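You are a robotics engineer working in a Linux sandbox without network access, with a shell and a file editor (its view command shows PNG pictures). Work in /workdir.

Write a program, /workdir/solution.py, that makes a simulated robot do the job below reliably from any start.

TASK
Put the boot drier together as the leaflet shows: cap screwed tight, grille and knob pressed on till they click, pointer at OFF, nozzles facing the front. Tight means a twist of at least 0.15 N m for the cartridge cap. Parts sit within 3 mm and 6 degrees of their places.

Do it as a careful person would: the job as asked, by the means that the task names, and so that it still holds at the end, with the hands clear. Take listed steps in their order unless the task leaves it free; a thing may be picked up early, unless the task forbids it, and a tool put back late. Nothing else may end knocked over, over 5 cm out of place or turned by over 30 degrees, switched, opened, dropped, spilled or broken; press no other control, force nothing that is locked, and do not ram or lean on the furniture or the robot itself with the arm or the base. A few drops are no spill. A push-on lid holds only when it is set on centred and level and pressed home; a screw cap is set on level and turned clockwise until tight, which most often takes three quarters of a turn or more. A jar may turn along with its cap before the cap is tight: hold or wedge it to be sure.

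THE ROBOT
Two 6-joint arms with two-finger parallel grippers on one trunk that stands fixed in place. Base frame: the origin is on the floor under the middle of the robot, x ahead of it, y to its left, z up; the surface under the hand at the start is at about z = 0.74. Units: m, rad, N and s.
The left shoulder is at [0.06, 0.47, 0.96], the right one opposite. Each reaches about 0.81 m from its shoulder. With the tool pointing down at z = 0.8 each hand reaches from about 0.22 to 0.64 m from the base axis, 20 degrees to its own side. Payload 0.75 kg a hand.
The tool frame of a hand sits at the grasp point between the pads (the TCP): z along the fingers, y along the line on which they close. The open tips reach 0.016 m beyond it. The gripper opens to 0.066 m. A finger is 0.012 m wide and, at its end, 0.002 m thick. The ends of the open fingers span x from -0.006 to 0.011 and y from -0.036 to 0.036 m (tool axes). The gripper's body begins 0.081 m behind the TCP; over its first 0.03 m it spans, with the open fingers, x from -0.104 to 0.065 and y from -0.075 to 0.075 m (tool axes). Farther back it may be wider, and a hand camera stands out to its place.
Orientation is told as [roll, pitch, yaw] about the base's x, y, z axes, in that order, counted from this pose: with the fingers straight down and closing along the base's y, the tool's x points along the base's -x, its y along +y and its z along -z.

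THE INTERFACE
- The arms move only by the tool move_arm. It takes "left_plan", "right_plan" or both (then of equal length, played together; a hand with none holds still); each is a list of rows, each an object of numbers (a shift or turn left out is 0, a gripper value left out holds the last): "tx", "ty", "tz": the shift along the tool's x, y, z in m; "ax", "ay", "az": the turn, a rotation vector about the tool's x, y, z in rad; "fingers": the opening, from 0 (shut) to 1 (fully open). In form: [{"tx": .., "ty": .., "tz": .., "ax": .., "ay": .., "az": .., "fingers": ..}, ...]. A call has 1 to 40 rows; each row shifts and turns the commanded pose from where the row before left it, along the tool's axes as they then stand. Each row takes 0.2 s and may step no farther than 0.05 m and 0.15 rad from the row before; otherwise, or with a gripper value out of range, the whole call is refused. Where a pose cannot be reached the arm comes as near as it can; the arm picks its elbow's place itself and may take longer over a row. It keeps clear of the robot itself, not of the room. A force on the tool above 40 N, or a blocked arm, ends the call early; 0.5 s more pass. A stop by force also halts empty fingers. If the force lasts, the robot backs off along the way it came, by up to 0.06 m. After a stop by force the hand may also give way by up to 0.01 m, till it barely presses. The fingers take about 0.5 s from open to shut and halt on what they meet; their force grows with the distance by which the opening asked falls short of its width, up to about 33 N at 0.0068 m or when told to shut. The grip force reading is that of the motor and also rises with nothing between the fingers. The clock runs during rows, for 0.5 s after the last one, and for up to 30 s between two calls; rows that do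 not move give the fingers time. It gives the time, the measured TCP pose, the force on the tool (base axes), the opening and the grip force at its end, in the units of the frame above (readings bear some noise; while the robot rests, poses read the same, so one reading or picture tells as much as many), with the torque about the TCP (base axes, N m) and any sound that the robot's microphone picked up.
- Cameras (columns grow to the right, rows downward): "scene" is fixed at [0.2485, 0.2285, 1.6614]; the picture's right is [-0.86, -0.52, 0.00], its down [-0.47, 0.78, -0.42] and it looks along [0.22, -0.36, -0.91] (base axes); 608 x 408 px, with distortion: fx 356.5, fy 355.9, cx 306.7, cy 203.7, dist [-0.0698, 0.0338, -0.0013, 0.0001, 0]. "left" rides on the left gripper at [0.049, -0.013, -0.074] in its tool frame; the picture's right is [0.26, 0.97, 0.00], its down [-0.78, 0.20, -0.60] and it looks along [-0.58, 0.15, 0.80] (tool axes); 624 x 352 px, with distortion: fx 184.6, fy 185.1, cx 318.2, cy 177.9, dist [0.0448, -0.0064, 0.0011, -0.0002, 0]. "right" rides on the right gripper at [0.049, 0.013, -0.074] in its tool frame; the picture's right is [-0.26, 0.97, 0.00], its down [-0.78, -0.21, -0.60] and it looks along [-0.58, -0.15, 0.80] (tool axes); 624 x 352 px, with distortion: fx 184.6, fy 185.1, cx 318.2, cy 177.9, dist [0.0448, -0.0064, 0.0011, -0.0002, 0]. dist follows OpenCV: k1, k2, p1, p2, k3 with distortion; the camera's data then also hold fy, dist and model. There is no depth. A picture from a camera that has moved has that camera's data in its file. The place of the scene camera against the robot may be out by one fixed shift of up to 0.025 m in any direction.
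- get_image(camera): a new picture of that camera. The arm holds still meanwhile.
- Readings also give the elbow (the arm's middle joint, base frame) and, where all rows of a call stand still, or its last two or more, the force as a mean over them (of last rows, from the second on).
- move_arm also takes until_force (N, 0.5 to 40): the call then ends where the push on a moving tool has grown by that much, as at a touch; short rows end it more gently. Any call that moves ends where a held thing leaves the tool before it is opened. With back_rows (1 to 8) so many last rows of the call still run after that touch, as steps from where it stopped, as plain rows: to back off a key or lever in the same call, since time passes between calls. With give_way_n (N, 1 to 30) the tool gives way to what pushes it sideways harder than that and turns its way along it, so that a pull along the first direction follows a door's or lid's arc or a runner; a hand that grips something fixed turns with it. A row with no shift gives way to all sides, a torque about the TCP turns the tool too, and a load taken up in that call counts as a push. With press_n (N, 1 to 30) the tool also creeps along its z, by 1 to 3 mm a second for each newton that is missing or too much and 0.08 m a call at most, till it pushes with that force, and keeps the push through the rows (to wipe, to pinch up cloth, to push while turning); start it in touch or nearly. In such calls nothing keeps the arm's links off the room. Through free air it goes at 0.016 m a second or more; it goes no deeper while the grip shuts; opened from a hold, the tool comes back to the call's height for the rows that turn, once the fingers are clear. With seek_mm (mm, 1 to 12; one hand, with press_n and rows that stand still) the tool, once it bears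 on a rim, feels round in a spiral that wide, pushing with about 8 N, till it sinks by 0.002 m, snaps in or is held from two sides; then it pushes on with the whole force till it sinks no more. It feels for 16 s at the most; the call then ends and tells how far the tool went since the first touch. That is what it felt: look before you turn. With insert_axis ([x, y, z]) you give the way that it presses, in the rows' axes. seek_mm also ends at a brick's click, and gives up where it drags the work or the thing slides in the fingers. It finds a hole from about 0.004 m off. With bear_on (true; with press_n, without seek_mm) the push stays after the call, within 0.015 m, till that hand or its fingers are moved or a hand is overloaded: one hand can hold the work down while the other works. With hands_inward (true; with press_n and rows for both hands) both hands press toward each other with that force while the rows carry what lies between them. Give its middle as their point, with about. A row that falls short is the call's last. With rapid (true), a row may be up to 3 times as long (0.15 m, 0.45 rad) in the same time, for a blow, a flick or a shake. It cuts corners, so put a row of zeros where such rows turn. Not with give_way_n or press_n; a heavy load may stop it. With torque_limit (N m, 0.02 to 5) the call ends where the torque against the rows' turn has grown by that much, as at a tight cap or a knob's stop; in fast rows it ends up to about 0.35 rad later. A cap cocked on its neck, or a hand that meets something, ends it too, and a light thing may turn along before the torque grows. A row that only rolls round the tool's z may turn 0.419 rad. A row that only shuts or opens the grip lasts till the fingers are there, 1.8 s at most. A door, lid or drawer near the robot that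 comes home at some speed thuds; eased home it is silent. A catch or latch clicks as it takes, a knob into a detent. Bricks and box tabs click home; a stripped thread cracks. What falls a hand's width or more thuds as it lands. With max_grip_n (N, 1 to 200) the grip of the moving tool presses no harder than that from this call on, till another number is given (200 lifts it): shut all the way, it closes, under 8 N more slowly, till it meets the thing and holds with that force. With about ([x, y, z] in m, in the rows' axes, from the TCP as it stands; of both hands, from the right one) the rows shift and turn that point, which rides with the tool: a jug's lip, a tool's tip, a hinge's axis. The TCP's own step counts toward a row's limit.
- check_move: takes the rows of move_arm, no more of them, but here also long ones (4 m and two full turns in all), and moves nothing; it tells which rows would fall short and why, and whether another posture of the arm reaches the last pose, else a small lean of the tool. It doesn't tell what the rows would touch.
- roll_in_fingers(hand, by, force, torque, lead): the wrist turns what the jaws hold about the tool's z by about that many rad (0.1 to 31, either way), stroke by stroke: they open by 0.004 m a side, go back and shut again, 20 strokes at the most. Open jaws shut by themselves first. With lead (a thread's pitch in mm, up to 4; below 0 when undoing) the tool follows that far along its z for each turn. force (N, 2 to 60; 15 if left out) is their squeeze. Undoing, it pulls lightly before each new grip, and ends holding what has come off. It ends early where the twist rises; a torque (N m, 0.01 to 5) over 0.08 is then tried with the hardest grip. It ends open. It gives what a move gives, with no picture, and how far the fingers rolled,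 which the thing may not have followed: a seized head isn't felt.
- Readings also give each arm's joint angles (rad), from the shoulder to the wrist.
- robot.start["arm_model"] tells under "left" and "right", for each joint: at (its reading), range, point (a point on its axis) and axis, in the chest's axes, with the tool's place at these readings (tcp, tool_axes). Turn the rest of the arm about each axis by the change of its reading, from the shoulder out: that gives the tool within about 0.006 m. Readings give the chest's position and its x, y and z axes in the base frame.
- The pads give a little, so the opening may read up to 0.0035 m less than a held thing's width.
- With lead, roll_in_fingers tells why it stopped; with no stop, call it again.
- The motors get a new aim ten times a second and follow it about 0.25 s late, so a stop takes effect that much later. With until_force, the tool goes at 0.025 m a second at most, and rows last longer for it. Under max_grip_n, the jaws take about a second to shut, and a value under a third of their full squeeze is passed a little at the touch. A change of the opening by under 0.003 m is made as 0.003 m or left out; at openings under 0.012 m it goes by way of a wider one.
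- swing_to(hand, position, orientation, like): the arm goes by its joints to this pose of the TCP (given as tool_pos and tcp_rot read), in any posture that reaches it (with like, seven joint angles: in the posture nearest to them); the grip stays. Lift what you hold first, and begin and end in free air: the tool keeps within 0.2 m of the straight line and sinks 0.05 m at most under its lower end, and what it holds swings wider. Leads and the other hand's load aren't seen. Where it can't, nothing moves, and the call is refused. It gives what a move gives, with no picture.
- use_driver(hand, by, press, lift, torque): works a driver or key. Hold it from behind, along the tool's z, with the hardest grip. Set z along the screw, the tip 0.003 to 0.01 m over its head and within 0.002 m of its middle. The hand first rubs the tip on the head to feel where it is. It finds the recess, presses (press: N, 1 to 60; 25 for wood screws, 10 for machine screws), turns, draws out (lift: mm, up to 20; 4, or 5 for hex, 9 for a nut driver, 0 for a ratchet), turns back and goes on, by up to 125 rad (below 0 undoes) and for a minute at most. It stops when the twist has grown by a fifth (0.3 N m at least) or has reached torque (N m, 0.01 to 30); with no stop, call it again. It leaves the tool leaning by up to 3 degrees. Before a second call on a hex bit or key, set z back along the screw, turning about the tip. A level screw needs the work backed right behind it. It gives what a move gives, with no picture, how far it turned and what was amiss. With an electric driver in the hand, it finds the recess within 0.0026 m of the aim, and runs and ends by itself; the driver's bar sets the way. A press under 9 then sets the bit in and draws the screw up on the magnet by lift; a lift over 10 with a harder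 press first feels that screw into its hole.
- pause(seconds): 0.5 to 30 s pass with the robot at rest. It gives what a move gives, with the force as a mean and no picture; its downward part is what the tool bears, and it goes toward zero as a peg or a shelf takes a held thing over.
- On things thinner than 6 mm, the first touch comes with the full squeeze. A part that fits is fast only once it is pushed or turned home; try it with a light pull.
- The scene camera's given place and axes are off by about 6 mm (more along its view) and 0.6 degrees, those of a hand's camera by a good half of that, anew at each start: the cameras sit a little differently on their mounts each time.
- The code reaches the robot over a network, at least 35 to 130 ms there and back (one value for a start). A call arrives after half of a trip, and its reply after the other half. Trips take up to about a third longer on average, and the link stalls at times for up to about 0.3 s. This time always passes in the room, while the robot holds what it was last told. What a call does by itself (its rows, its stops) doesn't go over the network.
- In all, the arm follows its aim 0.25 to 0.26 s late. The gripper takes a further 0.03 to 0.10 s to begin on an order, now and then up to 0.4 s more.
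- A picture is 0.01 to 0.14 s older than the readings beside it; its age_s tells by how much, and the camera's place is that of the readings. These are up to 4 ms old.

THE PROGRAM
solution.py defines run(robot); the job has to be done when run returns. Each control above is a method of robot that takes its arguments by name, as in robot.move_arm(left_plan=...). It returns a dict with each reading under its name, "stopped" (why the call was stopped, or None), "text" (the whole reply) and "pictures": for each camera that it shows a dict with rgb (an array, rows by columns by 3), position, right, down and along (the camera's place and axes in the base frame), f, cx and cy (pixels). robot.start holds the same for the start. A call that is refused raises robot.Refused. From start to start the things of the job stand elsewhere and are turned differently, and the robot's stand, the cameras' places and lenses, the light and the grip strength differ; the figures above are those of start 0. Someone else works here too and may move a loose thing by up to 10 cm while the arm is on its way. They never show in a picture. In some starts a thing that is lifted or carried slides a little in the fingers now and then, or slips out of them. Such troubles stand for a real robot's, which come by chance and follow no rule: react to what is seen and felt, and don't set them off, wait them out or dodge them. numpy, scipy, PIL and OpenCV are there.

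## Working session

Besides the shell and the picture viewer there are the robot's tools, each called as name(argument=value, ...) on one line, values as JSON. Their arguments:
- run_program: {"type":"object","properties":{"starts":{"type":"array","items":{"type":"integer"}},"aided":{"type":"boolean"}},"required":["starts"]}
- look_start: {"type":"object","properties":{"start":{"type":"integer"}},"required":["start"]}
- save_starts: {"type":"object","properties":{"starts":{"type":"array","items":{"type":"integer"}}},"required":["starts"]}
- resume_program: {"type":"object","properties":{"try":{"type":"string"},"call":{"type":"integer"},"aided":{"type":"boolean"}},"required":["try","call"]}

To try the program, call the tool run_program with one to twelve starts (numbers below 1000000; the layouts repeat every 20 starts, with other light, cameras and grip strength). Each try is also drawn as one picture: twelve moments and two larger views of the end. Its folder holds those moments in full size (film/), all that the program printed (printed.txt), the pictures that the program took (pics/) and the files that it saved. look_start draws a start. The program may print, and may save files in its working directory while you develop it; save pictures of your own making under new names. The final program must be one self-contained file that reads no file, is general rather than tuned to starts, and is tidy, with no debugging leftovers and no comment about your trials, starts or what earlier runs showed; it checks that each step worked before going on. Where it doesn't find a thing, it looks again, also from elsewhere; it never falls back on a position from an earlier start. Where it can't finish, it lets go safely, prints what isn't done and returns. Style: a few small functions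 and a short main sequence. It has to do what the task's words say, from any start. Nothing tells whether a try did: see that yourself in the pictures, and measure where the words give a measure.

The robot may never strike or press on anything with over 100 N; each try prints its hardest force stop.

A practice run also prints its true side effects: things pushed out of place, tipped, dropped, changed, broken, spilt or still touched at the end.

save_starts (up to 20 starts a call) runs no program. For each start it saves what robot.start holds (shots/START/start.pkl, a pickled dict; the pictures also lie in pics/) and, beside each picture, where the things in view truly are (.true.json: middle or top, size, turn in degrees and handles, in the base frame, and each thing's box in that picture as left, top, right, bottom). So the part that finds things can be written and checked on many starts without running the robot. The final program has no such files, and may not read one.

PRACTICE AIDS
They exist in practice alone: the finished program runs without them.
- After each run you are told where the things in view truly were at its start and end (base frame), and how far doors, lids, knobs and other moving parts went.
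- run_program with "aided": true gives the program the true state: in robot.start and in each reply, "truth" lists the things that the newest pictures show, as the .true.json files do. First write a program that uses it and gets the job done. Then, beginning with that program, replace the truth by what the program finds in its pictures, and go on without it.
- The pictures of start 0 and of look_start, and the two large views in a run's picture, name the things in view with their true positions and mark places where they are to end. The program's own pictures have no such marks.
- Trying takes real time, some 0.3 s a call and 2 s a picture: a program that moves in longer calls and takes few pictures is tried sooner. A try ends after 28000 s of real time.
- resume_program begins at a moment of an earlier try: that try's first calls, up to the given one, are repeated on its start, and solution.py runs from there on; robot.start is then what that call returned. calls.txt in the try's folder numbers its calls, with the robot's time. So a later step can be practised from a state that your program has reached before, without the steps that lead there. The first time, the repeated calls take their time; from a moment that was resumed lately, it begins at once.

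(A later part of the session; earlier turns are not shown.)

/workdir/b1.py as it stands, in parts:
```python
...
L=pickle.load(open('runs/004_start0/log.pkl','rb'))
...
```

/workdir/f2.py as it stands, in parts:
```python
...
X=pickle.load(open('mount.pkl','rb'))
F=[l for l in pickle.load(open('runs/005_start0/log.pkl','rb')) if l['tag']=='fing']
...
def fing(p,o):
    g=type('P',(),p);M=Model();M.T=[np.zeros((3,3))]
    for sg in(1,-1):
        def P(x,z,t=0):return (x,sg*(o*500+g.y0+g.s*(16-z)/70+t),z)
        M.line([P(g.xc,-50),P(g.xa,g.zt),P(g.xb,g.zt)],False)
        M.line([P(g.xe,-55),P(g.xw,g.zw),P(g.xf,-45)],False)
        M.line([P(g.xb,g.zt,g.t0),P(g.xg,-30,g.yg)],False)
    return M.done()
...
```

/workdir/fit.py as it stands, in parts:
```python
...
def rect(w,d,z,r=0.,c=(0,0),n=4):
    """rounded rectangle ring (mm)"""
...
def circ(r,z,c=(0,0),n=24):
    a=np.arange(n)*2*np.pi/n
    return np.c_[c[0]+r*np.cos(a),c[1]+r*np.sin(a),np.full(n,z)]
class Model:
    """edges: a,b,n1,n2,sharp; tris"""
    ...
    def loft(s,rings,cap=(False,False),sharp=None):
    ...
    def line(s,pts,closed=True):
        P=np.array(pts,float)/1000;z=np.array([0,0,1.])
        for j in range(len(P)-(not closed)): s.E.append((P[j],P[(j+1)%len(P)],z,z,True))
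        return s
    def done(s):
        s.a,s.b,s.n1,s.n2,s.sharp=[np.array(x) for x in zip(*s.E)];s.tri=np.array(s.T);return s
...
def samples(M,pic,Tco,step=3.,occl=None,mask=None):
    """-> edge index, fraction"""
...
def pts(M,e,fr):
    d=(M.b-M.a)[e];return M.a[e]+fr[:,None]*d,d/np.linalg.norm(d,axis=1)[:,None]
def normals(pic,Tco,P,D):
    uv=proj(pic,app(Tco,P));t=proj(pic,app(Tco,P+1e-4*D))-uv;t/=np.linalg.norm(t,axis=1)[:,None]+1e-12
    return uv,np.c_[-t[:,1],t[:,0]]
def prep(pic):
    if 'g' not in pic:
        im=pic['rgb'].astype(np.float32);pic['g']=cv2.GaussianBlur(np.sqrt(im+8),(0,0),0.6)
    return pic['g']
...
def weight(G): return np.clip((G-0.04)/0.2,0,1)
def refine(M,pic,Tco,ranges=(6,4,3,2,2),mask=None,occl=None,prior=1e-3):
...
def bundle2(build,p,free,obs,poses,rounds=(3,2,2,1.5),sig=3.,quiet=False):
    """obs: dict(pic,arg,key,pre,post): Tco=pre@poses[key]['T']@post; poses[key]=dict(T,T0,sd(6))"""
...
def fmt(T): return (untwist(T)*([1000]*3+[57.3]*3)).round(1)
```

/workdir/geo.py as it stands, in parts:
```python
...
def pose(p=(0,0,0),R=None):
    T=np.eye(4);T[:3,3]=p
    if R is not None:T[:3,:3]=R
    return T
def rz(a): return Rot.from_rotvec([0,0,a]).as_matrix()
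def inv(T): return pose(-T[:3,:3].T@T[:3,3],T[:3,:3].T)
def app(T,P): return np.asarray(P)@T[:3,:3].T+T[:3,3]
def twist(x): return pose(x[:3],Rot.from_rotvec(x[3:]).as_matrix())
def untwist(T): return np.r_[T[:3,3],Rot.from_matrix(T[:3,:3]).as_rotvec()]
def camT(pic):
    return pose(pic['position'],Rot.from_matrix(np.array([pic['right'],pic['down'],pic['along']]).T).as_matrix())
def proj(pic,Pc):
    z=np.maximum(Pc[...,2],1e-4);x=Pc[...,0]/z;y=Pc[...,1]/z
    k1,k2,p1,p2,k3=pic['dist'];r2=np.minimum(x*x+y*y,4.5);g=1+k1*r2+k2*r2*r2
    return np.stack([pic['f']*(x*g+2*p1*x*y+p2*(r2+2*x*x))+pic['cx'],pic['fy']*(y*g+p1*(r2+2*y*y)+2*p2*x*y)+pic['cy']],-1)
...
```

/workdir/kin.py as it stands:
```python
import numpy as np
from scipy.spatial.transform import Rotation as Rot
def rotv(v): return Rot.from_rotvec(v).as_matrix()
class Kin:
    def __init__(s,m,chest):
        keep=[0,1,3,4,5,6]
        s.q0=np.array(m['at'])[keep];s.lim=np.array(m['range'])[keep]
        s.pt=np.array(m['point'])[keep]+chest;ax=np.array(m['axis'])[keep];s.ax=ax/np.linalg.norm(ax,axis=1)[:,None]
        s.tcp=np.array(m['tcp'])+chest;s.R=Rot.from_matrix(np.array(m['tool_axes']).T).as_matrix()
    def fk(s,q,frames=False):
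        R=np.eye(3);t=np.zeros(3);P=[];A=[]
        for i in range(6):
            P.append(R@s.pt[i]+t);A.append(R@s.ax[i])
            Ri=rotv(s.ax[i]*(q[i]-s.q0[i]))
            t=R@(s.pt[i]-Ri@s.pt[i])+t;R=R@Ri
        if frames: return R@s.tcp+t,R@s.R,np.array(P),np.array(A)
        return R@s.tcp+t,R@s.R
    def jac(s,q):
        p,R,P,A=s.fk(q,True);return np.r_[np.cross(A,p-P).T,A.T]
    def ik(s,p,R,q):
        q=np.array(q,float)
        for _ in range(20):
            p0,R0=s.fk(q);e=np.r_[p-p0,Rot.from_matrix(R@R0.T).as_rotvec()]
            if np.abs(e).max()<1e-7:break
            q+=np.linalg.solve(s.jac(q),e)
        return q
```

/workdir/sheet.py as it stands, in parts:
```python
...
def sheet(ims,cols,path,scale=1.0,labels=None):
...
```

View /workdir/v/a.png

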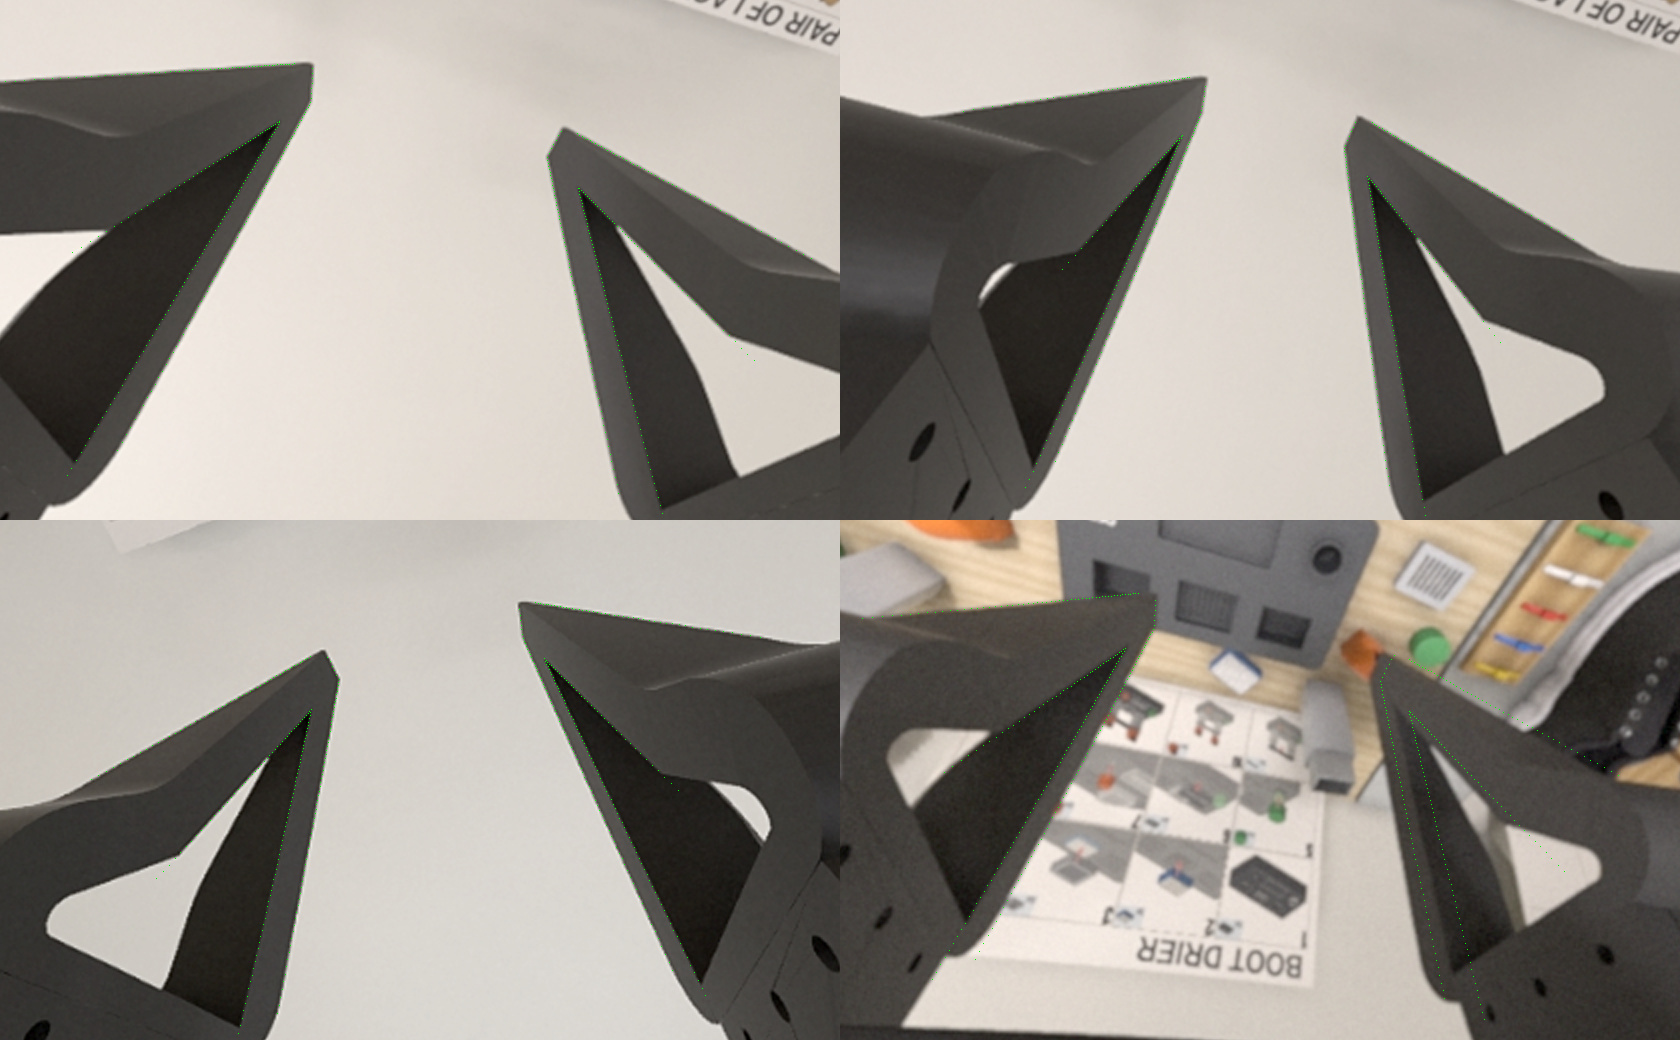

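```bash
cd /workdir; cat >> fit.py <<'EOF'
def omaps(pic,mask=None,blur=1.5):
    g=prep(pic);gx=cv2.Sobel(g,cv2.CV_32F,1,0)/8;gy=cv2.Sobel(g,cv2.CV_32F,0,1)/8
    xx,xy,yy=(gx*gx).mean(2),(gx*gy).mean(2),(gy*gy).mean(2);mag=np.sqrt(xx+yy);ang=0.5*np.arctan2(2*xy,xx-yy)
    w=weight(mag)*(1 if mask is None else ~mask);maps=[]
    for k in range(8):
        m=(w*np.cos(ang-k*np.pi/8)**8).astype(np.float32)
        maps.append(cv2.GaussianBlur(m,(0,0),blur)-cv2.GaussianBlur(m,(0,0),10))
    return np.array(maps)
def shift_search(M,pic,Tco,shifts,maps,top=4,sep=0.003):
    P,D=pts(M,*samples(M,pic,Tco,step=5));uv,n=normals(pic,Tco,P,D)
    b=np.round(np.arctan2(n[:,1],n[:,0])/(np.pi/8)).astype(int)%8;H,W=maps.shape[1:]
    q=proj(pic,app(Tco,P[None]+shifts[:,None])).round().astype(int)
    sc=maps[b[None],q[...,1].clip(0,H-1),q[...,0].clip(0,W-1)].sum(1);out=[]
    for _ in range(top):
        k=sc.argmax();out.append(Tco@pose(shifts[k]));sc[np.abs(shifts-shifts[k]).max(1)<sep]=-1e9
    return out
EOF
cat > f3.py <<'EOF'
from f2 import *
p=dict(y0=0.48,s=6.55,zt=18.59,xa=-2.93,xb=6.39,xc=-26.73,xw=0.92,zw=0.56,xe=-18.52,xf=10.21,yg=18.22,xg=16.91,t0=3.9)
obs=[];poses={};a=np.arange(-8,8.1,0.8)/1000;S=np.stack(np.meshgrid(a,a,a),-1).reshape(-1,3)
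def add(pic,o,key):
    obs.append(dict(pic=pic,arg=o,key=key));T=inv(X[key[1]])
    if key not in poses:
        M=fing(p,o);c=[refine(M,pic,t,ranges=(4,3,2)) for t in shift_search(M,pic,T,S,omaps(pic))];t=max(c,key=lambda x:x[1])[0]
        poses[key]=dict(T=t,T0=T,sd=[0.002]*3+[0.005]*3)
for l in F[:3]+F[6:9]: add(l['pic'],l['read'][l['hand']+'_opening'],(0,l['hand']))
for i in range(1,20):
    s=pickle.load(open(f'shots/{i}/start.pkl','rb'))
    for h in X:add(s['pictures'][h],0.066,(i,h))
p=bundle2(fing,p,list(p),obs,poses,rounds=(4,3,3,2,2,2,2),sig=30)
print([round(float(o['s']),2) for o in obs])
d=np.array([fmt(inv(poses[k]['T'])@inv(X[k[1]])) for k in poses]);d[:,:3]=[(inv(poses[k]['T'])[:3,3]-X[k[1]][:3,3])*1000 for k in poses];print(d[:8].round(1),d[::2].mean(0),d[1::2].mean(0),d.std(0),np.abs(d).max(0))
EOF
python3 f3.py
```

```text
[ 47.4 -13.3 -75.2 -31.3 -23.9  72.5]
[ 47.5 -13.2 -75.1 -31.3 -23.9  72.4]
[ 47.7 -13.1 -75.1 -31.3 -24.   72.5]
[ 48.7  13.6 -74.2 -25.7 -33.3 100.8]
[ 48.9  13.5 -74.4 -25.7 -33.3 100.8]
[ 48.7  13.9 -74.2 -25.6 -33.4 100.8]
score 0.915 y0=0.24(0.04) s=6.74(0.05) zt=16.65(0.18) xa=-2.50(0.17) xb=7.01(0.17) xc=-26.05(0.18) xw=1.23(0.16) zw=-1.29(0.17) xe=-17.85(0.18) xf=10.03(0.16) yg=17.33(0.13) xg=16.83(0.17) t0=3.08(0.14)
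[0.96, 0.96, 0.95, 0.97, 0.97, 0.96, 0.85, 0.84, 0.87, 0.95, 0.94, 0.92, 0.8, 0.93, 0.93, 0.91, 0.94, 0.92, 0.93, 0.94, 0.92, 0.9, 0.92, 0.87, 0.91, 0.86, 0.9, 0.89, 0.9, 0.93, 0.93, 0.95, 0.93, 0.92, 0.92, 0.93, 0.94, 0.9, 0.9, 0.85, 0.89, 0.95, 0.91, 0.94]
[[-2.1  0.4  3.3 -0.  -0.1 -0.1]
 [ 0.2  2.3  0.5 -0.6  0.1 -0.4]
 [-2.3 -1.4  0.8  0.4 -0.2 -0.3]
 [ 0.7 -3.  -0.1 -0.1 -0.1  0.1]
 [ 3.4  1.  -5.3 -0.   0.3 -0.4]
 [ 0.6 -0.4 -0.1  0.1  0.1 -0.4]
 [ 6.5  0.3 -4.1  0.1  0.2  0. ]
 [ 1.1 -2.9 -3.8 -0.2 -0.1 -0.1]] [-0.6309  0.4226  0.7112  0.015   0.035  -0.035 ] [ 0.5898 -0.211  -0.7918 -0.185  -0.005  -0.04  ] [3.17   2.0972 3.3982 0.1956 0.1797 0.1958] [7.1122 5.2457 7.0865 0.6    0.4    0.5   ]
```

```bash
cd /workdir; cat > cal0.py <<'EOF'
from b1 import *
from kin import *
from scipy.optimize import least_squares
X=pickle.load(open('mount.pkl','rb'))
res,p=pickle.load(open('res2.pkl','rb'))
s=pickle.load(open('shots/0/start.pkl','rb'))
K={h:Kin(s['arm_model'][h],np.array(s['chest position'])) for h in('left','right')}
keep=[0,1,3,4,5,6]
FP=dict(y0=0.24,s=6.74,zt=16.65,xa=-2.50,xb=7.01,xc=-26.05,xw=1.23,zw=-1.29,xe=-17.85,xf=10.03,yg=17.33,xg=16.83,t0=3.08)
import io,contextlib
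with contextlib.redirect_stdout(io.StringIO()): from f2 import fing,F
a=np.arange(-8,8.1,0.8)/1000;S=np.stack(np.meshgrid(a,a,a),-1).reshape(-1,3);XT={}
for h,l in(('left',F[0]),('right',F[6])):
    M=fing(FP,0.066);pic=l['pic'];c=[refine(M,pic,t,ranges=(4,3,2,2)) for t in shift_search(M,pic,inv(X[h]),S,omaps(pic))];XT[h]=inv(max(c,key=lambda x:x[1])[0]);print(h,fmt(XT[h]@inv(X[h])))
def qof(l):
    h=l['hand'];T=camT(l['pic'])@inv(X[h]);return K[h].ik(T[:3,3],T[:3,:3],np.array(l['read'][h+'_joint angles'])[keep])
CAL={}
Bt=pose([0.446,-0.02,0.743],rz(np.radians(-89)))
def truecam(h,q,x): return twist(x[6:12])@pose(*K[h].fk(q+x[:6]))@XT[h]@twist(x[12:18])
for h in K:
  for sm,sc in ((3,3000),(3,3),(3000,3000)):
    idx=[i for i in res if L[i]['hand']==h];Q=[qof(L[i]) for i in idx]
    def f(x):
        return np.r_[np.ravel([untwist(inv(truecam(h,q,x))@Bt@inv(res[i]))*([1000]*3+[200]*3) for i,q in zip(idx,Q)]),x[:6]*3,x[6:12]*sm,x[12:]*sc]
    r=least_squares(f,np.zeros(18));e=r.fun[:-18].reshape(-1,6)
    print(h,'rms',np.sqrt((e**2).mean(0))*([1]*3+[57.3/200]*3),'off',np.degrees(r.x[:6]).round(2),'mount',fmt(twist(r.x[6:12])),'cam',fmt(twist(r.x[12:])))
    CAL.setdefault(h,r.x)
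for i,l in enumerate(L):
    l['T']=truecam(l['hand'],qof(l),CAL[l['hand']]);l['Tb']=Bt@inv(res[i]) if i in res else None
pickle.dump((L,XT),open('views0.pkl','wb'))
EOF
python3 cal0.py
```

```text
left [-2.2  0.5  3.1 -0.  -0.2 -0.1]
right [ 0.2  3.4  0.7 -0.6 -0.  -0.4]
left rms [0.4659 0.6632 0.3768 0.1485 0.0604 0.0932] off [-1.07  1.27 -0.51  4.34 -0.3  -3.22] mount [ 7.8 -5.   8.6 -0.4 -0.4  0.8] cam [ 0.2 -0.1 -0.2 -0.   0.  -0. ]
left rms [0.3473 0.3887 0.3377 0.1374 0.0697 0.0903] off [-0.93  0.28  0.1   4.37 -0.24 -1.49] mount [ 6.7  1.5 -9.7 -0.  -0.2  0.8] cam [-0.6  9.7 -9.5 -0.2 -0.9  1.2]
left rms [0.5867 0.8884 0.5845 0.1727 0.0763 0.1021] off [-1.55 -0.74  0.96  4.19 -0.29 -2.82] mount [-0.2  0.2  0.  -0.  -0.   0. ] cam [ 0.3 -0.4 -0.6 -0.   0.  -0. ]
right rms [0.3895 0.3862 0.2802 0.105  0.0608 0.0504] off [-0.04  0.77 -0.17  1.32 -4.59  2.06] mount [-8.2  1.   6.5  0.3 -0.3 -0.3] cam [-0.1 -0.1 -0.2 -0.  -0.  -0. ]
right rms [0.2785 0.3103 0.2152 0.0967 0.0596 0.046 ] off [ 0.02  0.76 -0.02  1.33 -4.59  1.11] mount [-6.   2.8  4.8  0.4 -0.3 -0.1] cam [ 1.1  1.1 -2.3 -0.1 -0.8  0.8]
right rms [1.3479 1.4693 0.9371 0.2283 0.1452 0.0597] off [ 0.58 -1.74  2.68  1.05 -5.09  3.04] mount [-0.8 -0.6 -0.1  0.  -0.  -0. ] cam [-0.1 -1.  -1.1 -0.  -0.  -0. ]
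```

```bash
cd /workdir; cat > k4.py <<'EOF'
from geo import *
from kin import *
from lib0 import rpy2R
s=pickle.load(open('shots/0/start.pkl','rb'))
K={h:Kin(s['arm_model'][h],np.array(s['chest position'])) for h in('left','right')}
keep=[0,1,3,4,5,6];q0=None
L=pickle.load(open('runs/005_start0/log.pkl','rb'));A=[];C=[]
for i,l in enumerate([l for l in L if l['tag']=='step']):
    h=l['hand'];r=l['read'];q=np.array(r[h+'_joint angles'])[keep];qc=K[h].ik(*l['cmd'],q)
    if q0 is None:q0=qc
    A.append((q-q0)*1000);C.append((qc-q0)*1000)
A=np.array(A);C=np.array(C)
for j in (0,1,2,4):
  for sl in (slice(3,28),slice(51,76)):
    print(j,'cmd',' '.join(f'{x:4.0f}' for x in C[sl,j]));print('  got',' '.join(f'{x:4.0f}' for x in A[sl,j]))
import json
for i in range(20):
    d={}
    for c in ['scene','left','right']:
        for t in json.load(open(f'shots/{i}/pics/000_{c}.true.json'))['things']: d[t['name']]=t
    print(i,d['boot drier base']['centre'][:2],d.get('red polish tin',{}).get('centre'),[(k,t['centre'],t['size'],t['yaw'],t['tilt']) for k,t in d.items() if 'leaf' in k])
EOF
python3 k4.py
```

```text
0 cmd    0   -3   -6   -8  -11  -14  -17  -14  -11   -8   -6   -3    0    3    6    9   11   14   17   14   11    9    6    3    0
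  got    2    2    0   -4   -7  -11  -12  -14  -14  -12   -7   -5   -4    0    2    5    7   10   12   14   14   12    8    7    3
0 cmd    0   -0   -0   -0   -0   -0   -0   -0   -0   -0   -0    0    0    0    0    0    0    0    0    0    0    0    0    0    0
  got   -4   -2   -2   -2   -2   -2   -2   -2   -2   -2   -2   -2   -2   -2   -2   -2   -2   -2    0    0    0    0    0    0    0
1 cmd    0    5   11   17   22   28   34   28   22   17   11    5   -0   -5  -11  -16  -21  -26  -31  -26  -21  -16  -11   -5   -0
  got   -2    3   12   16   21   26   33   33   33   31   31   31   30   30   26   24   16   10    9    7    7    9    9    9    9
1 cmd    0   -2   -3   -5   -7   -8  -10   -8   -7   -5   -3   -2   -0    2    4    5    7    9   11    9    7    5    4    2   -0
  got    5    5    5    5    5    5    5    5    5    5    5    5    5    5    5    5    5    7    9    9    9    9    9   10   10
2 cmd   -0  -10  -20  -30  -40  -50  -61  -50  -40  -30  -20  -10    0   10   19   29   38   47   56   47   38   29   19   10    0
  got   -4  -11  -23  -32  -41  -53  -63  -63  -62  -46  -35  -28  -14   -6    8   12   24   33   40   40   40   27   17   10    5
2 cmd   -0   -4   -8  -12  -16  -20  -24  -20  -16  -12   -8   -4    0    4    7   11   14   18   21   18   14   11    7    4    0
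  got   -6   -6  -13  -13  -13  -21  -25  -25  -25  -25  -20  -18  -16   -9   -6   -2   -0    5    7    7    7    7    7    3    1
4 cmd    0    4    9   13   18   22   27   22   18   13    9    4   -0   -4   -8  -13  -17  -21  -25  -21  -17  -13   -8   -4   -0
  got    8   10   15   19   24   31   34   34   33   26   22   19   12    6    3    1   -2   -6  -11  -11  -11   -6   -2    1    5
4 cmd    0    5   11   16   22   28   33   28   22   16   11    5   -0   -5  -11  -16  -22  -27  -32  -27  -22  -16  -11   -5   -0
  got    8   10   17   20   27   34   40   40   34   29   22   19   13    5    1   -4   -8  -16  -20  -20  -16  -11   -6    1    3
0 [0.446, -0.02] [0.335, -0.415, 0.748] []
1 [0.37, 0.055] [0.235, -0.315, 0.748] [('leaflet', [0.59, 0.089, 0.88], [0.42, 0.165, 0.279], -85.0, 0)]
2 [0.362, -0.018] [0.235, -0.415, 0.748] []
3 [0.428, 0.002] None []
4 [0.415, 0.015] [0.285, -0.365, 0.748] []
5 [0.412, -0.001] None []
6 [0.368, 0.021] None [('leaflet', [0.634, 0.015, 0.88], [0.42, 0.165, 0.279], -90.0, 0)]
7 [0.464, -0.069] [0.335, -0.465, 0.748] []
8 [0.365, -0.035] [0.235, -0.415, 0.748] []
9 [0.462, 0.07] [0.335, -0.315, 0.748] []
10 [0.373, 0.078] [0.235, -0.315, 0.748] []
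11 [0.411, 0.06] [0.285, -0.315, 0.748] []
12 [0.365, 0.065] None []
13 [0.426, -0.026] [0.285, -0.415, 0.748] [('leaflet', [0.684, -0.035, 0.88], [0.42, 0.165, 0.279], -90.0, 0)]
14 [0.392, -0.041] None [('leaflet', [0.621, -0.032, 0.88], [0.42, 0.165, 0.279], -86.0, 0)]
15 [0.454, -0.07] None []
16 [0.358, -0.03] None [('leaflet', [0.634, -0.035, 0.88], [0.42, 0.165, 0.279], -90.0, 0)]
17 [0.455, -0.024] [0.335, -0.415, 0.748] []
18 [0.399, 0.01] [0.285, -0.365, 0.748] []
19 [0.475, -0.017] [0.335, -0.415, 0.748] []
```

```bash
cd /workdir; cat > p1.py <<'EOF'
from fit import *;from sheet import *
import sys
L,XT=pickle.load(open('views0.pkl','rb'));masks=pickle.load(open('masks0.pkl','rb'))
TR={t['name']+('2' if t['centre'][1]<0 and t['name'] in('air duct','shoe nozzle') else ''):t for t in __import__('json').load(open('shots/0/pics/000_scene.true.json'))['things']}
def tp(n):t=TR[n];return pose([*t['centre'][:2],0.74],rz(np.radians(t['yaw'])))
def cam(l):return l['Tb'] if l['Tb'] is not None else l['T']
def crop(l,P,size,px=440,items=()):
    """virtual camera looking at P, upright"""
    C=cam(l);z=P-C[:3,3];d=np.linalg.norm(z);z/=d;x=np.cross(z,[0,0,1]);x/=np.linalg.norm(x);y=np.cross(z,x);R=np.c_[x,y,z];f=px*d/size
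    u,v=np.meshgrid(np.arange(px)-px/2,np.arange(px)-px/2);Pc=np.stack([u,v,np.full_like(u,f)],-1)@R.T@C[:3,:3]
    uv=proj(l['pic'],Pc).astype(np.float32);im=np.ascontiguousarray(gam(cv2.remap(l['pic']['rgb'],uv[...,0],uv[...,1],cv2.INTER_CUBIC),0.8))
    for M,Tco in items:
        Q=app(C@Tco,pts(M,*samples(M,l['pic'],Tco,step=0.8))[0]);q=(Q-C[:3,3])@R
        for a,b in q[:,:2]/q[:,2:]*f+px/2:
            if 0<=a<px-1 and 0<=b<px-1:im[int(round(b)),int(round(a))]=(255,0,255)
    return im
def seen(P,rad=0.02,maxd=0.3):
    out=[]
    for i,l in enumerate(L):
        Pc=app(inv(cam(l)),P+rad*np.array([[0,0,0],[1,0,0],[-1,0,0],[0,1,0],[0,-1,0]]));uv=proj(l['pic'],Pc).round().astype(int)
        if (Pc[:,2]>0.03).all() and (uv>=0).all() and (uv[:,0]<624).all() and (uv[:,1]<352).all() and not masks[l['hand']][uv[:,1],uv[:,0]].any() and np.linalg.norm(Pc[0])<maxd: out.append((np.linalg.norm(Pc[0]),i))
    return [i for d,i in sorted(out)]
if __name__=='__main__':
    ims=[];lab=[]
    for n,k,sz in(('shoe nozzle2',6,0.1),('shoe nozzle',4,0.1),('timer knob',2,0.06),('air duct2',2,0.18),('air duct',2,0.18)):
        P=np.array(TR[n]['centre']);v=seen(P);print(n,v)
        if n=='shoe nozzle2':v=[2,28,29,30,1,25]
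        if n=='shoe nozzle':v=[36,53,57,10]
        for i in v[:k]:ims.append(crop(L[i],P,sz,400));lab.append(i)
    sheet(ims,4,'v/a.png',1,lab)
EOF
python3 p1.py
```

```text
shoe nozzle2 [28, 30, 29, 26, 2, 25, 16, 7, 1, 12, 20, 8, 33, 22]
shoe nozzle [58, 56, 47, 57, 36, 40, 54, 35, 44, 55, 53, 13, 8, 41, 51]
timer knob [20, 21, 23, 22, 11]
air duct2 [33, 24, 32, 31, 30, 29]
air duct [57, 51, 43]
```

View /workdir/v/a.png

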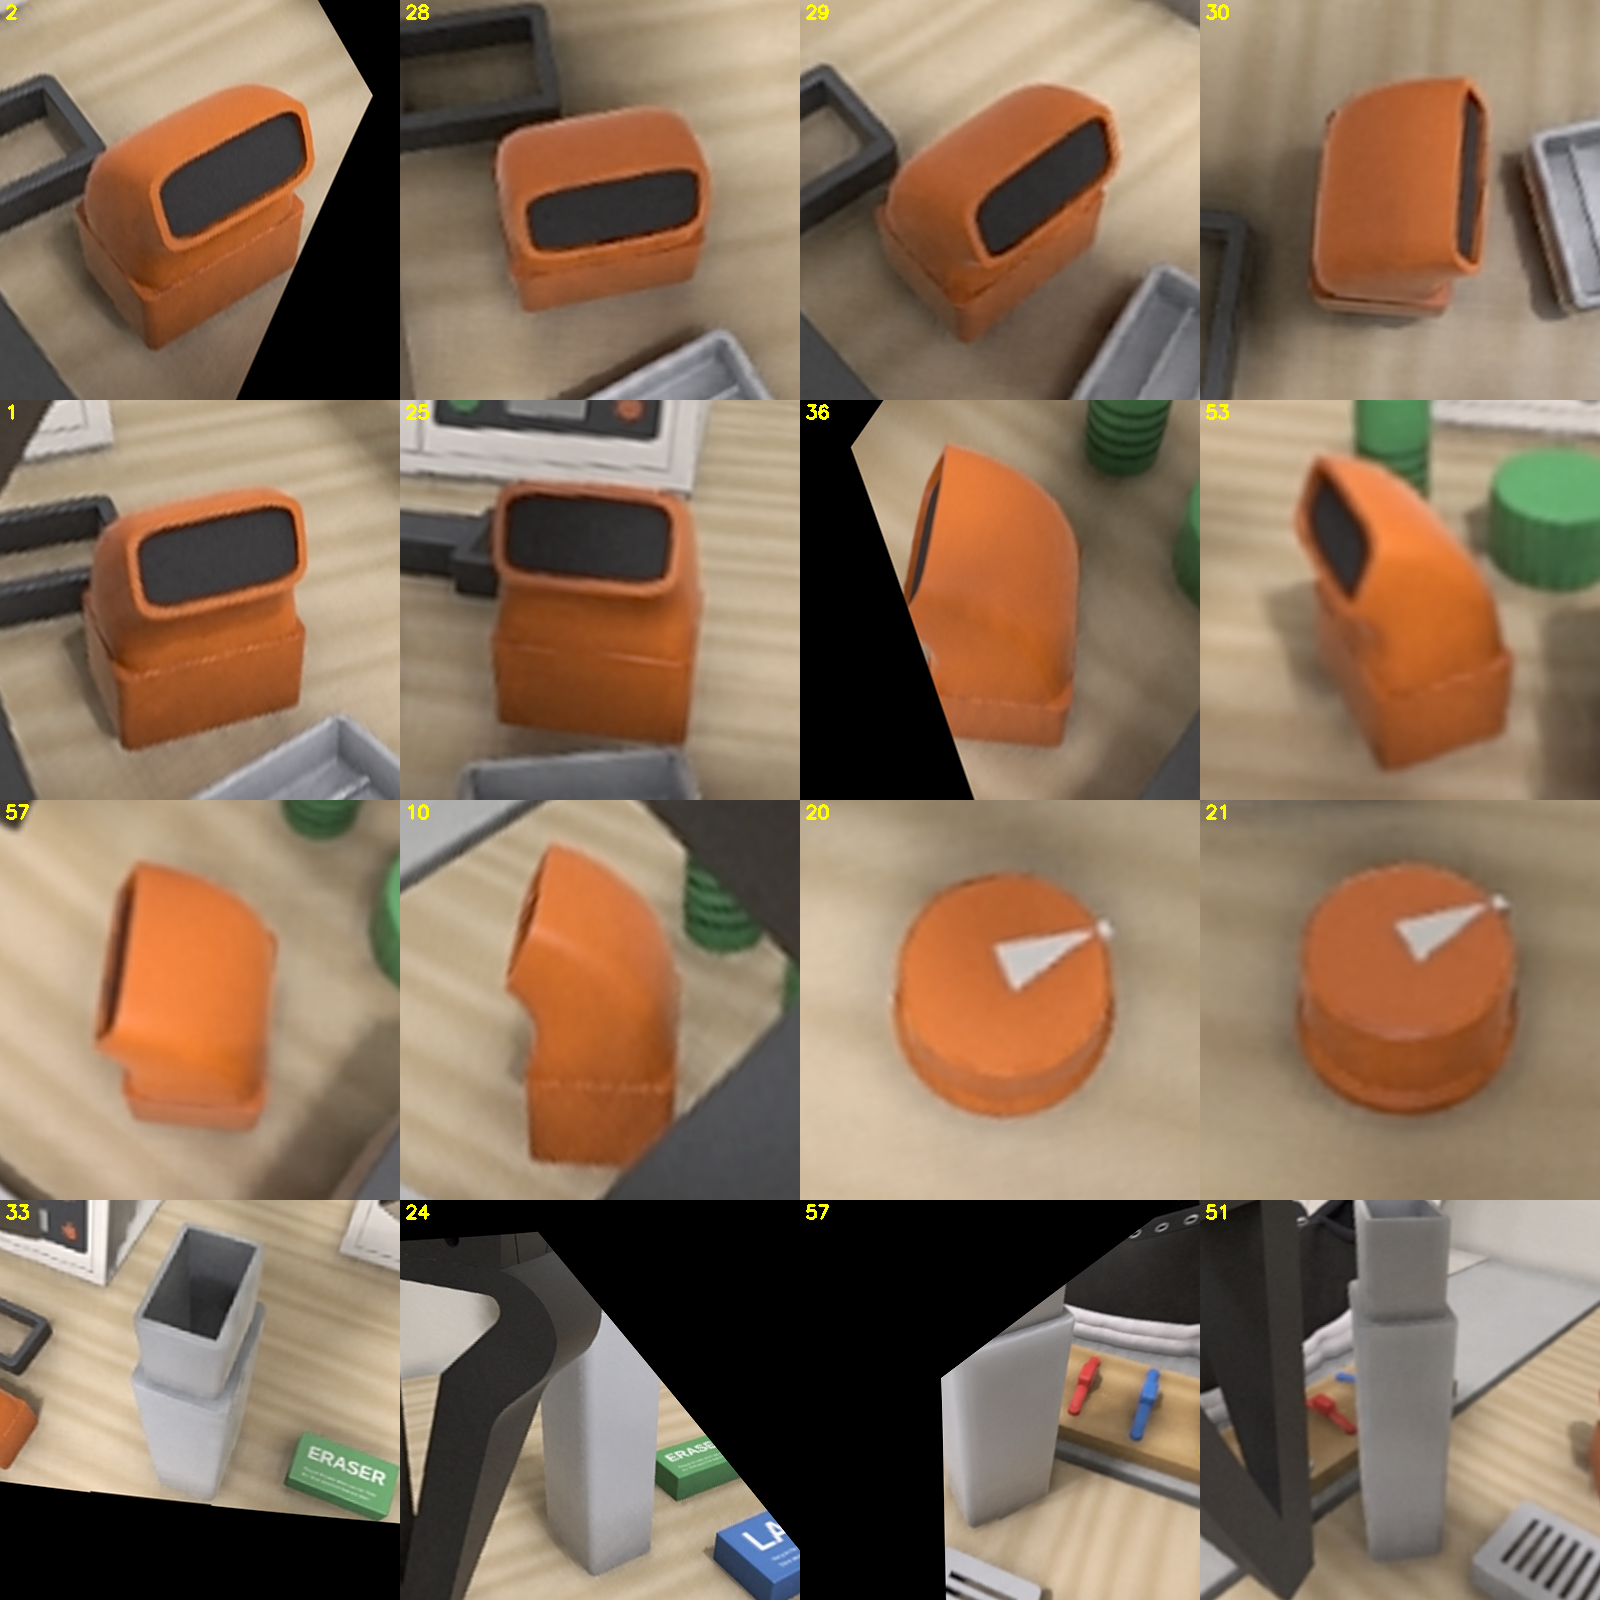

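```bash
cd /workdir; cat > pm.py <<'EOF'
from fit import *
def G(p):return type('P',(),p)
def filt(p,a=None):
    g=G(p);M=Model();M.loft([rect(g.w,g.d,0,1,n=2),rect(g.w,g.d,g.h,1,n=2)],cap=(1,1),sharp=[1,1]);M.line(rect(g.w2,g.d2,g.h2));return M.done()
def grille(p,a=None):
    g=G(p);M=Model();M.loft([rect(g.w,g.d,0,g.r),rect(g.w,g.d,g.h,g.r)],cap=(1,1))
    for k in range(-3,4):M.line(rect(g.sw,g.sl,g.h,c=(k*g.sp,0)))
    return M.done()
def tray(p,a=None):
    g=G(p);M=Model();M.loft([rect(g.wb,g.db,0,g.r),rect(g.w,g.d,g.h,g.r),rect(g.w-2*g.t,g.d-2*g.t,g.h,2),rect(g.wb-2*g.t,g.db-2*g.t,g.f,2)],cap=(1,1),sharp=[1,1,1,2]);return M.done()
def cyl(p,a=None):
    g=G(p);M=Model();M.loft([circ(g.r0,0),circ(g.r,g.h)],cap=(1,1));return M.done()
def knob(p,a=None):
    g=G(p);M=Model();M.loft([circ(g.r0,0),circ(g.r0,g.h0),circ(g.r1,g.h0+0.5),circ(g.r,g.h)],cap=(1,1),sharp=[1,-1,-1,1]);M.line([(g.pw,g.p0,g.h),(0,g.p1,g.h),(-g.pw,g.p0,g.h)]);return M.done()
def duct(p,a=None):
    g=G(p);M=Model();M.loft([rect(g.w,g.d,0,g.r),rect(g.w,g.d,g.s,g.r)],cap=(1,1))
    M.loft([rect(g.sw,g.sd,g.s),rect(g.sw,g.sd,g.h),rect(g.sw-2*g.t,g.sd-2*g.t,g.h),rect(g.sw-2*g.t,g.sd-2*g.t,g.s)],sharp=[2,1,1,-1]);return M.done()
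def brace(p,a=None):
    g=G(p);M=Model()
    for s in(1,-1):
        c=(s*g.c,0);M.loft([rect(g.iw,g.id,0,0.1,c),rect(g.w,g.d,0,g.r,c),rect(g.w,g.d,g.h,g.r,c),rect(g.iw,g.id,g.h,0.1,c),rect(g.iw,g.id,0,0.1,c)],sharp=[-1,1,1,1,1])
    M.loft([rect(2*g.c-g.w+4,g.bw,g.b0),rect(2*g.c-g.w+4,g.bw,g.b1)],cap=(1,1));return M.done()
def slab(w,r,yb,zb,yf,zf):
    d=np.hypot(yb-yf,zb-zf);q=rect(w,d,0,r);return np.c_[q[:,0],(yb+yf)/2+q[:,1]*(yb-yf)/d,(zb+zf)/2+q[:,1]*(zb-zf)/d]
def nozzle(p,a=None):
    g=G(p);M=Model();M.loft([rect(g.w,g.d,0,g.r),rect(g.w,g.d,g.s,g.r)],cap=(1,1),sharp=[1,-1])
    R=[slab(g.w,g.er,g.d/2,g.s,-g.d/2,g.s)]+[slab(p[f'w{i}'],g.er,p[f'yb{i}'],p[f'zb{i}'],p[f'yf{i}'],p[f'zf{i}']) for i in(1,2,3,4)]
    M.loft(R,cap=(0,1),sharp=[-1,0,0,0,1])
    k=g.t/np.hypot(g.yb4-g.yf4,g.zb4-g.zf4);dy,dz=k*(g.yb4-g.yf4),k*(g.zb4-g.zf4)
    M.line(slab(g.w4-2*g.t,g.mr,g.yb4-dy,g.zb4-dz,g.yf4+dy,g.zf4+dz));return M.done()
PM={'pleated air filter':(filt,dict(w=56,d=42,h=18,w2=50,d2=38,h2=20),[]),
'filter grille':(grille,dict(w=65,d=51,h=15,r=4,sw=2.5,sl=33,sp=6.5),[]),
'drip catcher':(tray,dict(w=100,d=50,wb=100,db=50,h=18,r=4,t=2.5,f=2),[]),
'cartridge cap':(cyl,dict(r=21,r0=21,h=27),[]),'scent cartridge':(cyl,dict(r=12.5,r0=12.5,h=50),[]),
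'timer knob':(knob,dict(r0=15,h0=3,r1=14,r=13.5,h=20,pw=3.5,p0=0,p1=13),[]),
'air duct2':(duct,dict(w=50,d=36,r=4,s=125,sw=44,sd=30,h=159,t=2),[]),
'duct brace':(brace,dict(c=80,w=54,d=40,r=4,h=14,iw=45.5,id=31.5,bw=26,b0=0,b1=13),[]),
'shoe nozzle2':(nozzle,dict(w=50,d=36,r=2,s=22,er=8,w1=50,w2=50,w3=50,w4=50,yb1=17,zb1=36,yf1=-17,zf1=28,yb2=11,zb2=50,yf2=-17,zf2=34,yb3=1,zb3=62,yf3=-19,zf3=40,yb4=-12,zb4=69,yf4=-23,zf4=45,t=2.5,mr=5),['zb1','zf1','zb2','zf2','yb3','zf3','s'])}
EOF
cat > p2.py <<'EOF'
from p1 import *;from pm import *
OUT={}
for n in (sys.argv[1:] or PM):
    f,p,fix=PM[n];obs=[];poses={};M=f(p)
    for m in ([n,n[:-1]] if n[-1]=='2' else [n]):
        T=tp(m);v=seen(np.array(TR[m]['centre']),0.015,0.27)
        if 'nozzle' in m:T=T@pose([0,0.0025,0])
        if 'brace' in m:v=[0,2,3,7,8,15,17,18,28,29,30]
        poses[m]=dict(T=T,T0=T,sd=[0.003]*3+[0.003,0.003,0.05])
        for i in v:obs.append(dict(pic=L[i]['pic'],pre=inv(cam(L[i])),key=m,mask=masks[L[i]['hand']],i=i))
    bundle2(f,p,[],obs,poses,rounds=(5,4,3),quiet=True)
    ps={}
    for j,o in enumerate(obs):
        T=poses[o['key']]['T'];ps[j]=dict(T=T,T0=T,sd=[0.0002]*3+[0.001,0.001,0.002]);o['name']=o['key'];o['key']=j
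    print(n,{k:fmt(inv(tp(k))@v['T']) for k,v in poses.items()},len(obs))
    p=bundle2(f,p,[k for k in p if k not in fix],obs,ps,rounds=(4,3,3,2,2,2,2,2,1.5,1.5),sig=1)
    print('   ',np.median([fmt(inv(tp(o['name']))@ps[o['key']]['T']) for o in obs],0))
    OUT[n]=[crop(L[o['i']],app(ps[o['key']]['T'],[0,0,TR[n]['size'][2]/2]),min(0.2,1.5*max(TR[n]['size'])),400,[(f(p),o['pre']@ps[o['key']]['T'])]) for o in obs if L[o['i']]['hand']=='right' or 'cart' in n or 'filter' in n]
sheet(sum([v[:(4 if 'nozzle' in k else 2 if 'duct2' in k else 1)] for k,v in OUT.items()],[]),5,'v/a.png',0.95)
EOF
time python3 p2.py
```

```text
pleated air filter {'pleated air filter': array([ 0.5, -0.7, -0.1, -0. ,  0.1,  0. ])} 3
score 0.636 w=55.19(0.14) d=41.47(0.11) h=17.56(0.13) w2=51.42(0.13) d2=38.29(0.13) h2=19.29(0.15)
    [ 0.6 -0.8 -0.1  0.   0.1  0. ]
filter grille {'filter grille': array([ 0.2, -1. ,  0.9, -0.1,  0.2,  0.1])} 12
score 0.82 w=65.06(0.05) d=51.04(0.05) h=15.61(0.05) r=3.26(0.13) sw=3.13(0.02) sl=33.58(0.07) sp=6.99(0.01)
    [ 0.1 -1.2  1.  -0.1  0.2  0.1]
drip catcher {'drip catcher': array([-0.5,  0. ,  1.2, -0.1, -0.2,  0.1])} 13
score 0.739 w=99.41(0.05) d=49.64(0.03) wb=98.64(0.06) db=49.56(0.07) h=18.49(0.05) r=3.40(0.11) t=2.63(0.02) f=4.20(0.09)
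    [-0.5  0.1  1.2 -0.1 -0.2  0.1]
cartridge cap {'cartridge cap': array([-1. ,  0.1, -0. ,  0. ,  0.1,  0.8])} 8
score 0.757 r=20.82(0.03) r0=20.68(0.05) h=26.83(0.08)
    [-1.1  0.1  0.   0.   0.1  0.8]
scent cartridge {'scent cartridge': array([-1.7,  1.6, -0.2,  0.1,  0. ,  1.6])} 6
score 0.655 r=12.52(0.06) r0=12.08(0.08) h=49.90(0.11)
    [-1.7  1.6 -0.2  0.1  0.   1.6]
timer knob {'timer knob': array([ 0.1,  0.1,  0.5, -0. , -0.1,  3.6])} 5
score 0.485 r0=15.58(0.07) h0=3.00(0.50) r1=14.27(0.14) r=14.51(0.05) h=21.31(0.11) pw=2.82(0.15) p0=0.88(0.20) p1=13.92(0.40)
    [ 0.   0.1  0.5  0.  -0.1  3.6]
air duct2 {'air duct2': array([-1.4, -0.7,  0.7, -0.2,  0.5,  0.1]), 'air duct': array([ 0.4, -0.9,  0.6, -0.4, -0.2,  0.6])} 9
score 0.545 w=49.86(0.10) d=35.25(0.09) r=3.18(0.15) s=124.95(0.06) sw=44.48(0.09) sd=28.23(0.07) h=159.79(0.06) t=2.60(0.05)
    [-1.4 -0.7  0.7 -0.2  0.5  0.1]
duct brace {'duct brace': array([-0.1,  0.1,  0.3, -0.8,  0.1,  0.5])} 11
score 0.782 c=80.24(0.03) w=53.79(0.08) d=40.05(0.06) r=4.16(0.13) h=13.79(0.05) iw=43.96(0.06) id=29.79(0.06) bw=22.01(0.04) b0=1.26(0.07) b1=13.78(0.05)
    [-0.1  0.1  0.5 -0.8  0.1  0.5]
shoe nozzle2 {'shoe nozzle2': array([-0.2,  4.3,  0.4,  1.4,  0.3,  0.5]), 'shoe nozzle': array([-1. ,  2. , -0.8, -0.4,  0.1,  0.3])} 23
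score 0.459 w=49.65(0.09) d=35.43(0.07) r=2.39(0.15) er=8.03(0.15) w1=50.23(0.23) w2=46.98(0.28) w3=45.81(0.29) w4=48.74(0.14) yb1=16.10(0.14) yf1=-17.42(0.15) yb2=11.54(0.07) yf2=-18.68(0.17) zb3=61.90(0.07) yf3=-21.13(0.11) yb4=-13.27(0.06) zb4=69.64(0.08) yf4=-22.71(0.04) zf4=45.79(0.07) t=2.27(0.04) mr=4.69(0.23)
    [-0.8  2.1 -0.7 -0.4  0.1  0.3]
real	0m6.962s
user	0m8.573s
sys	0m0.706s
```

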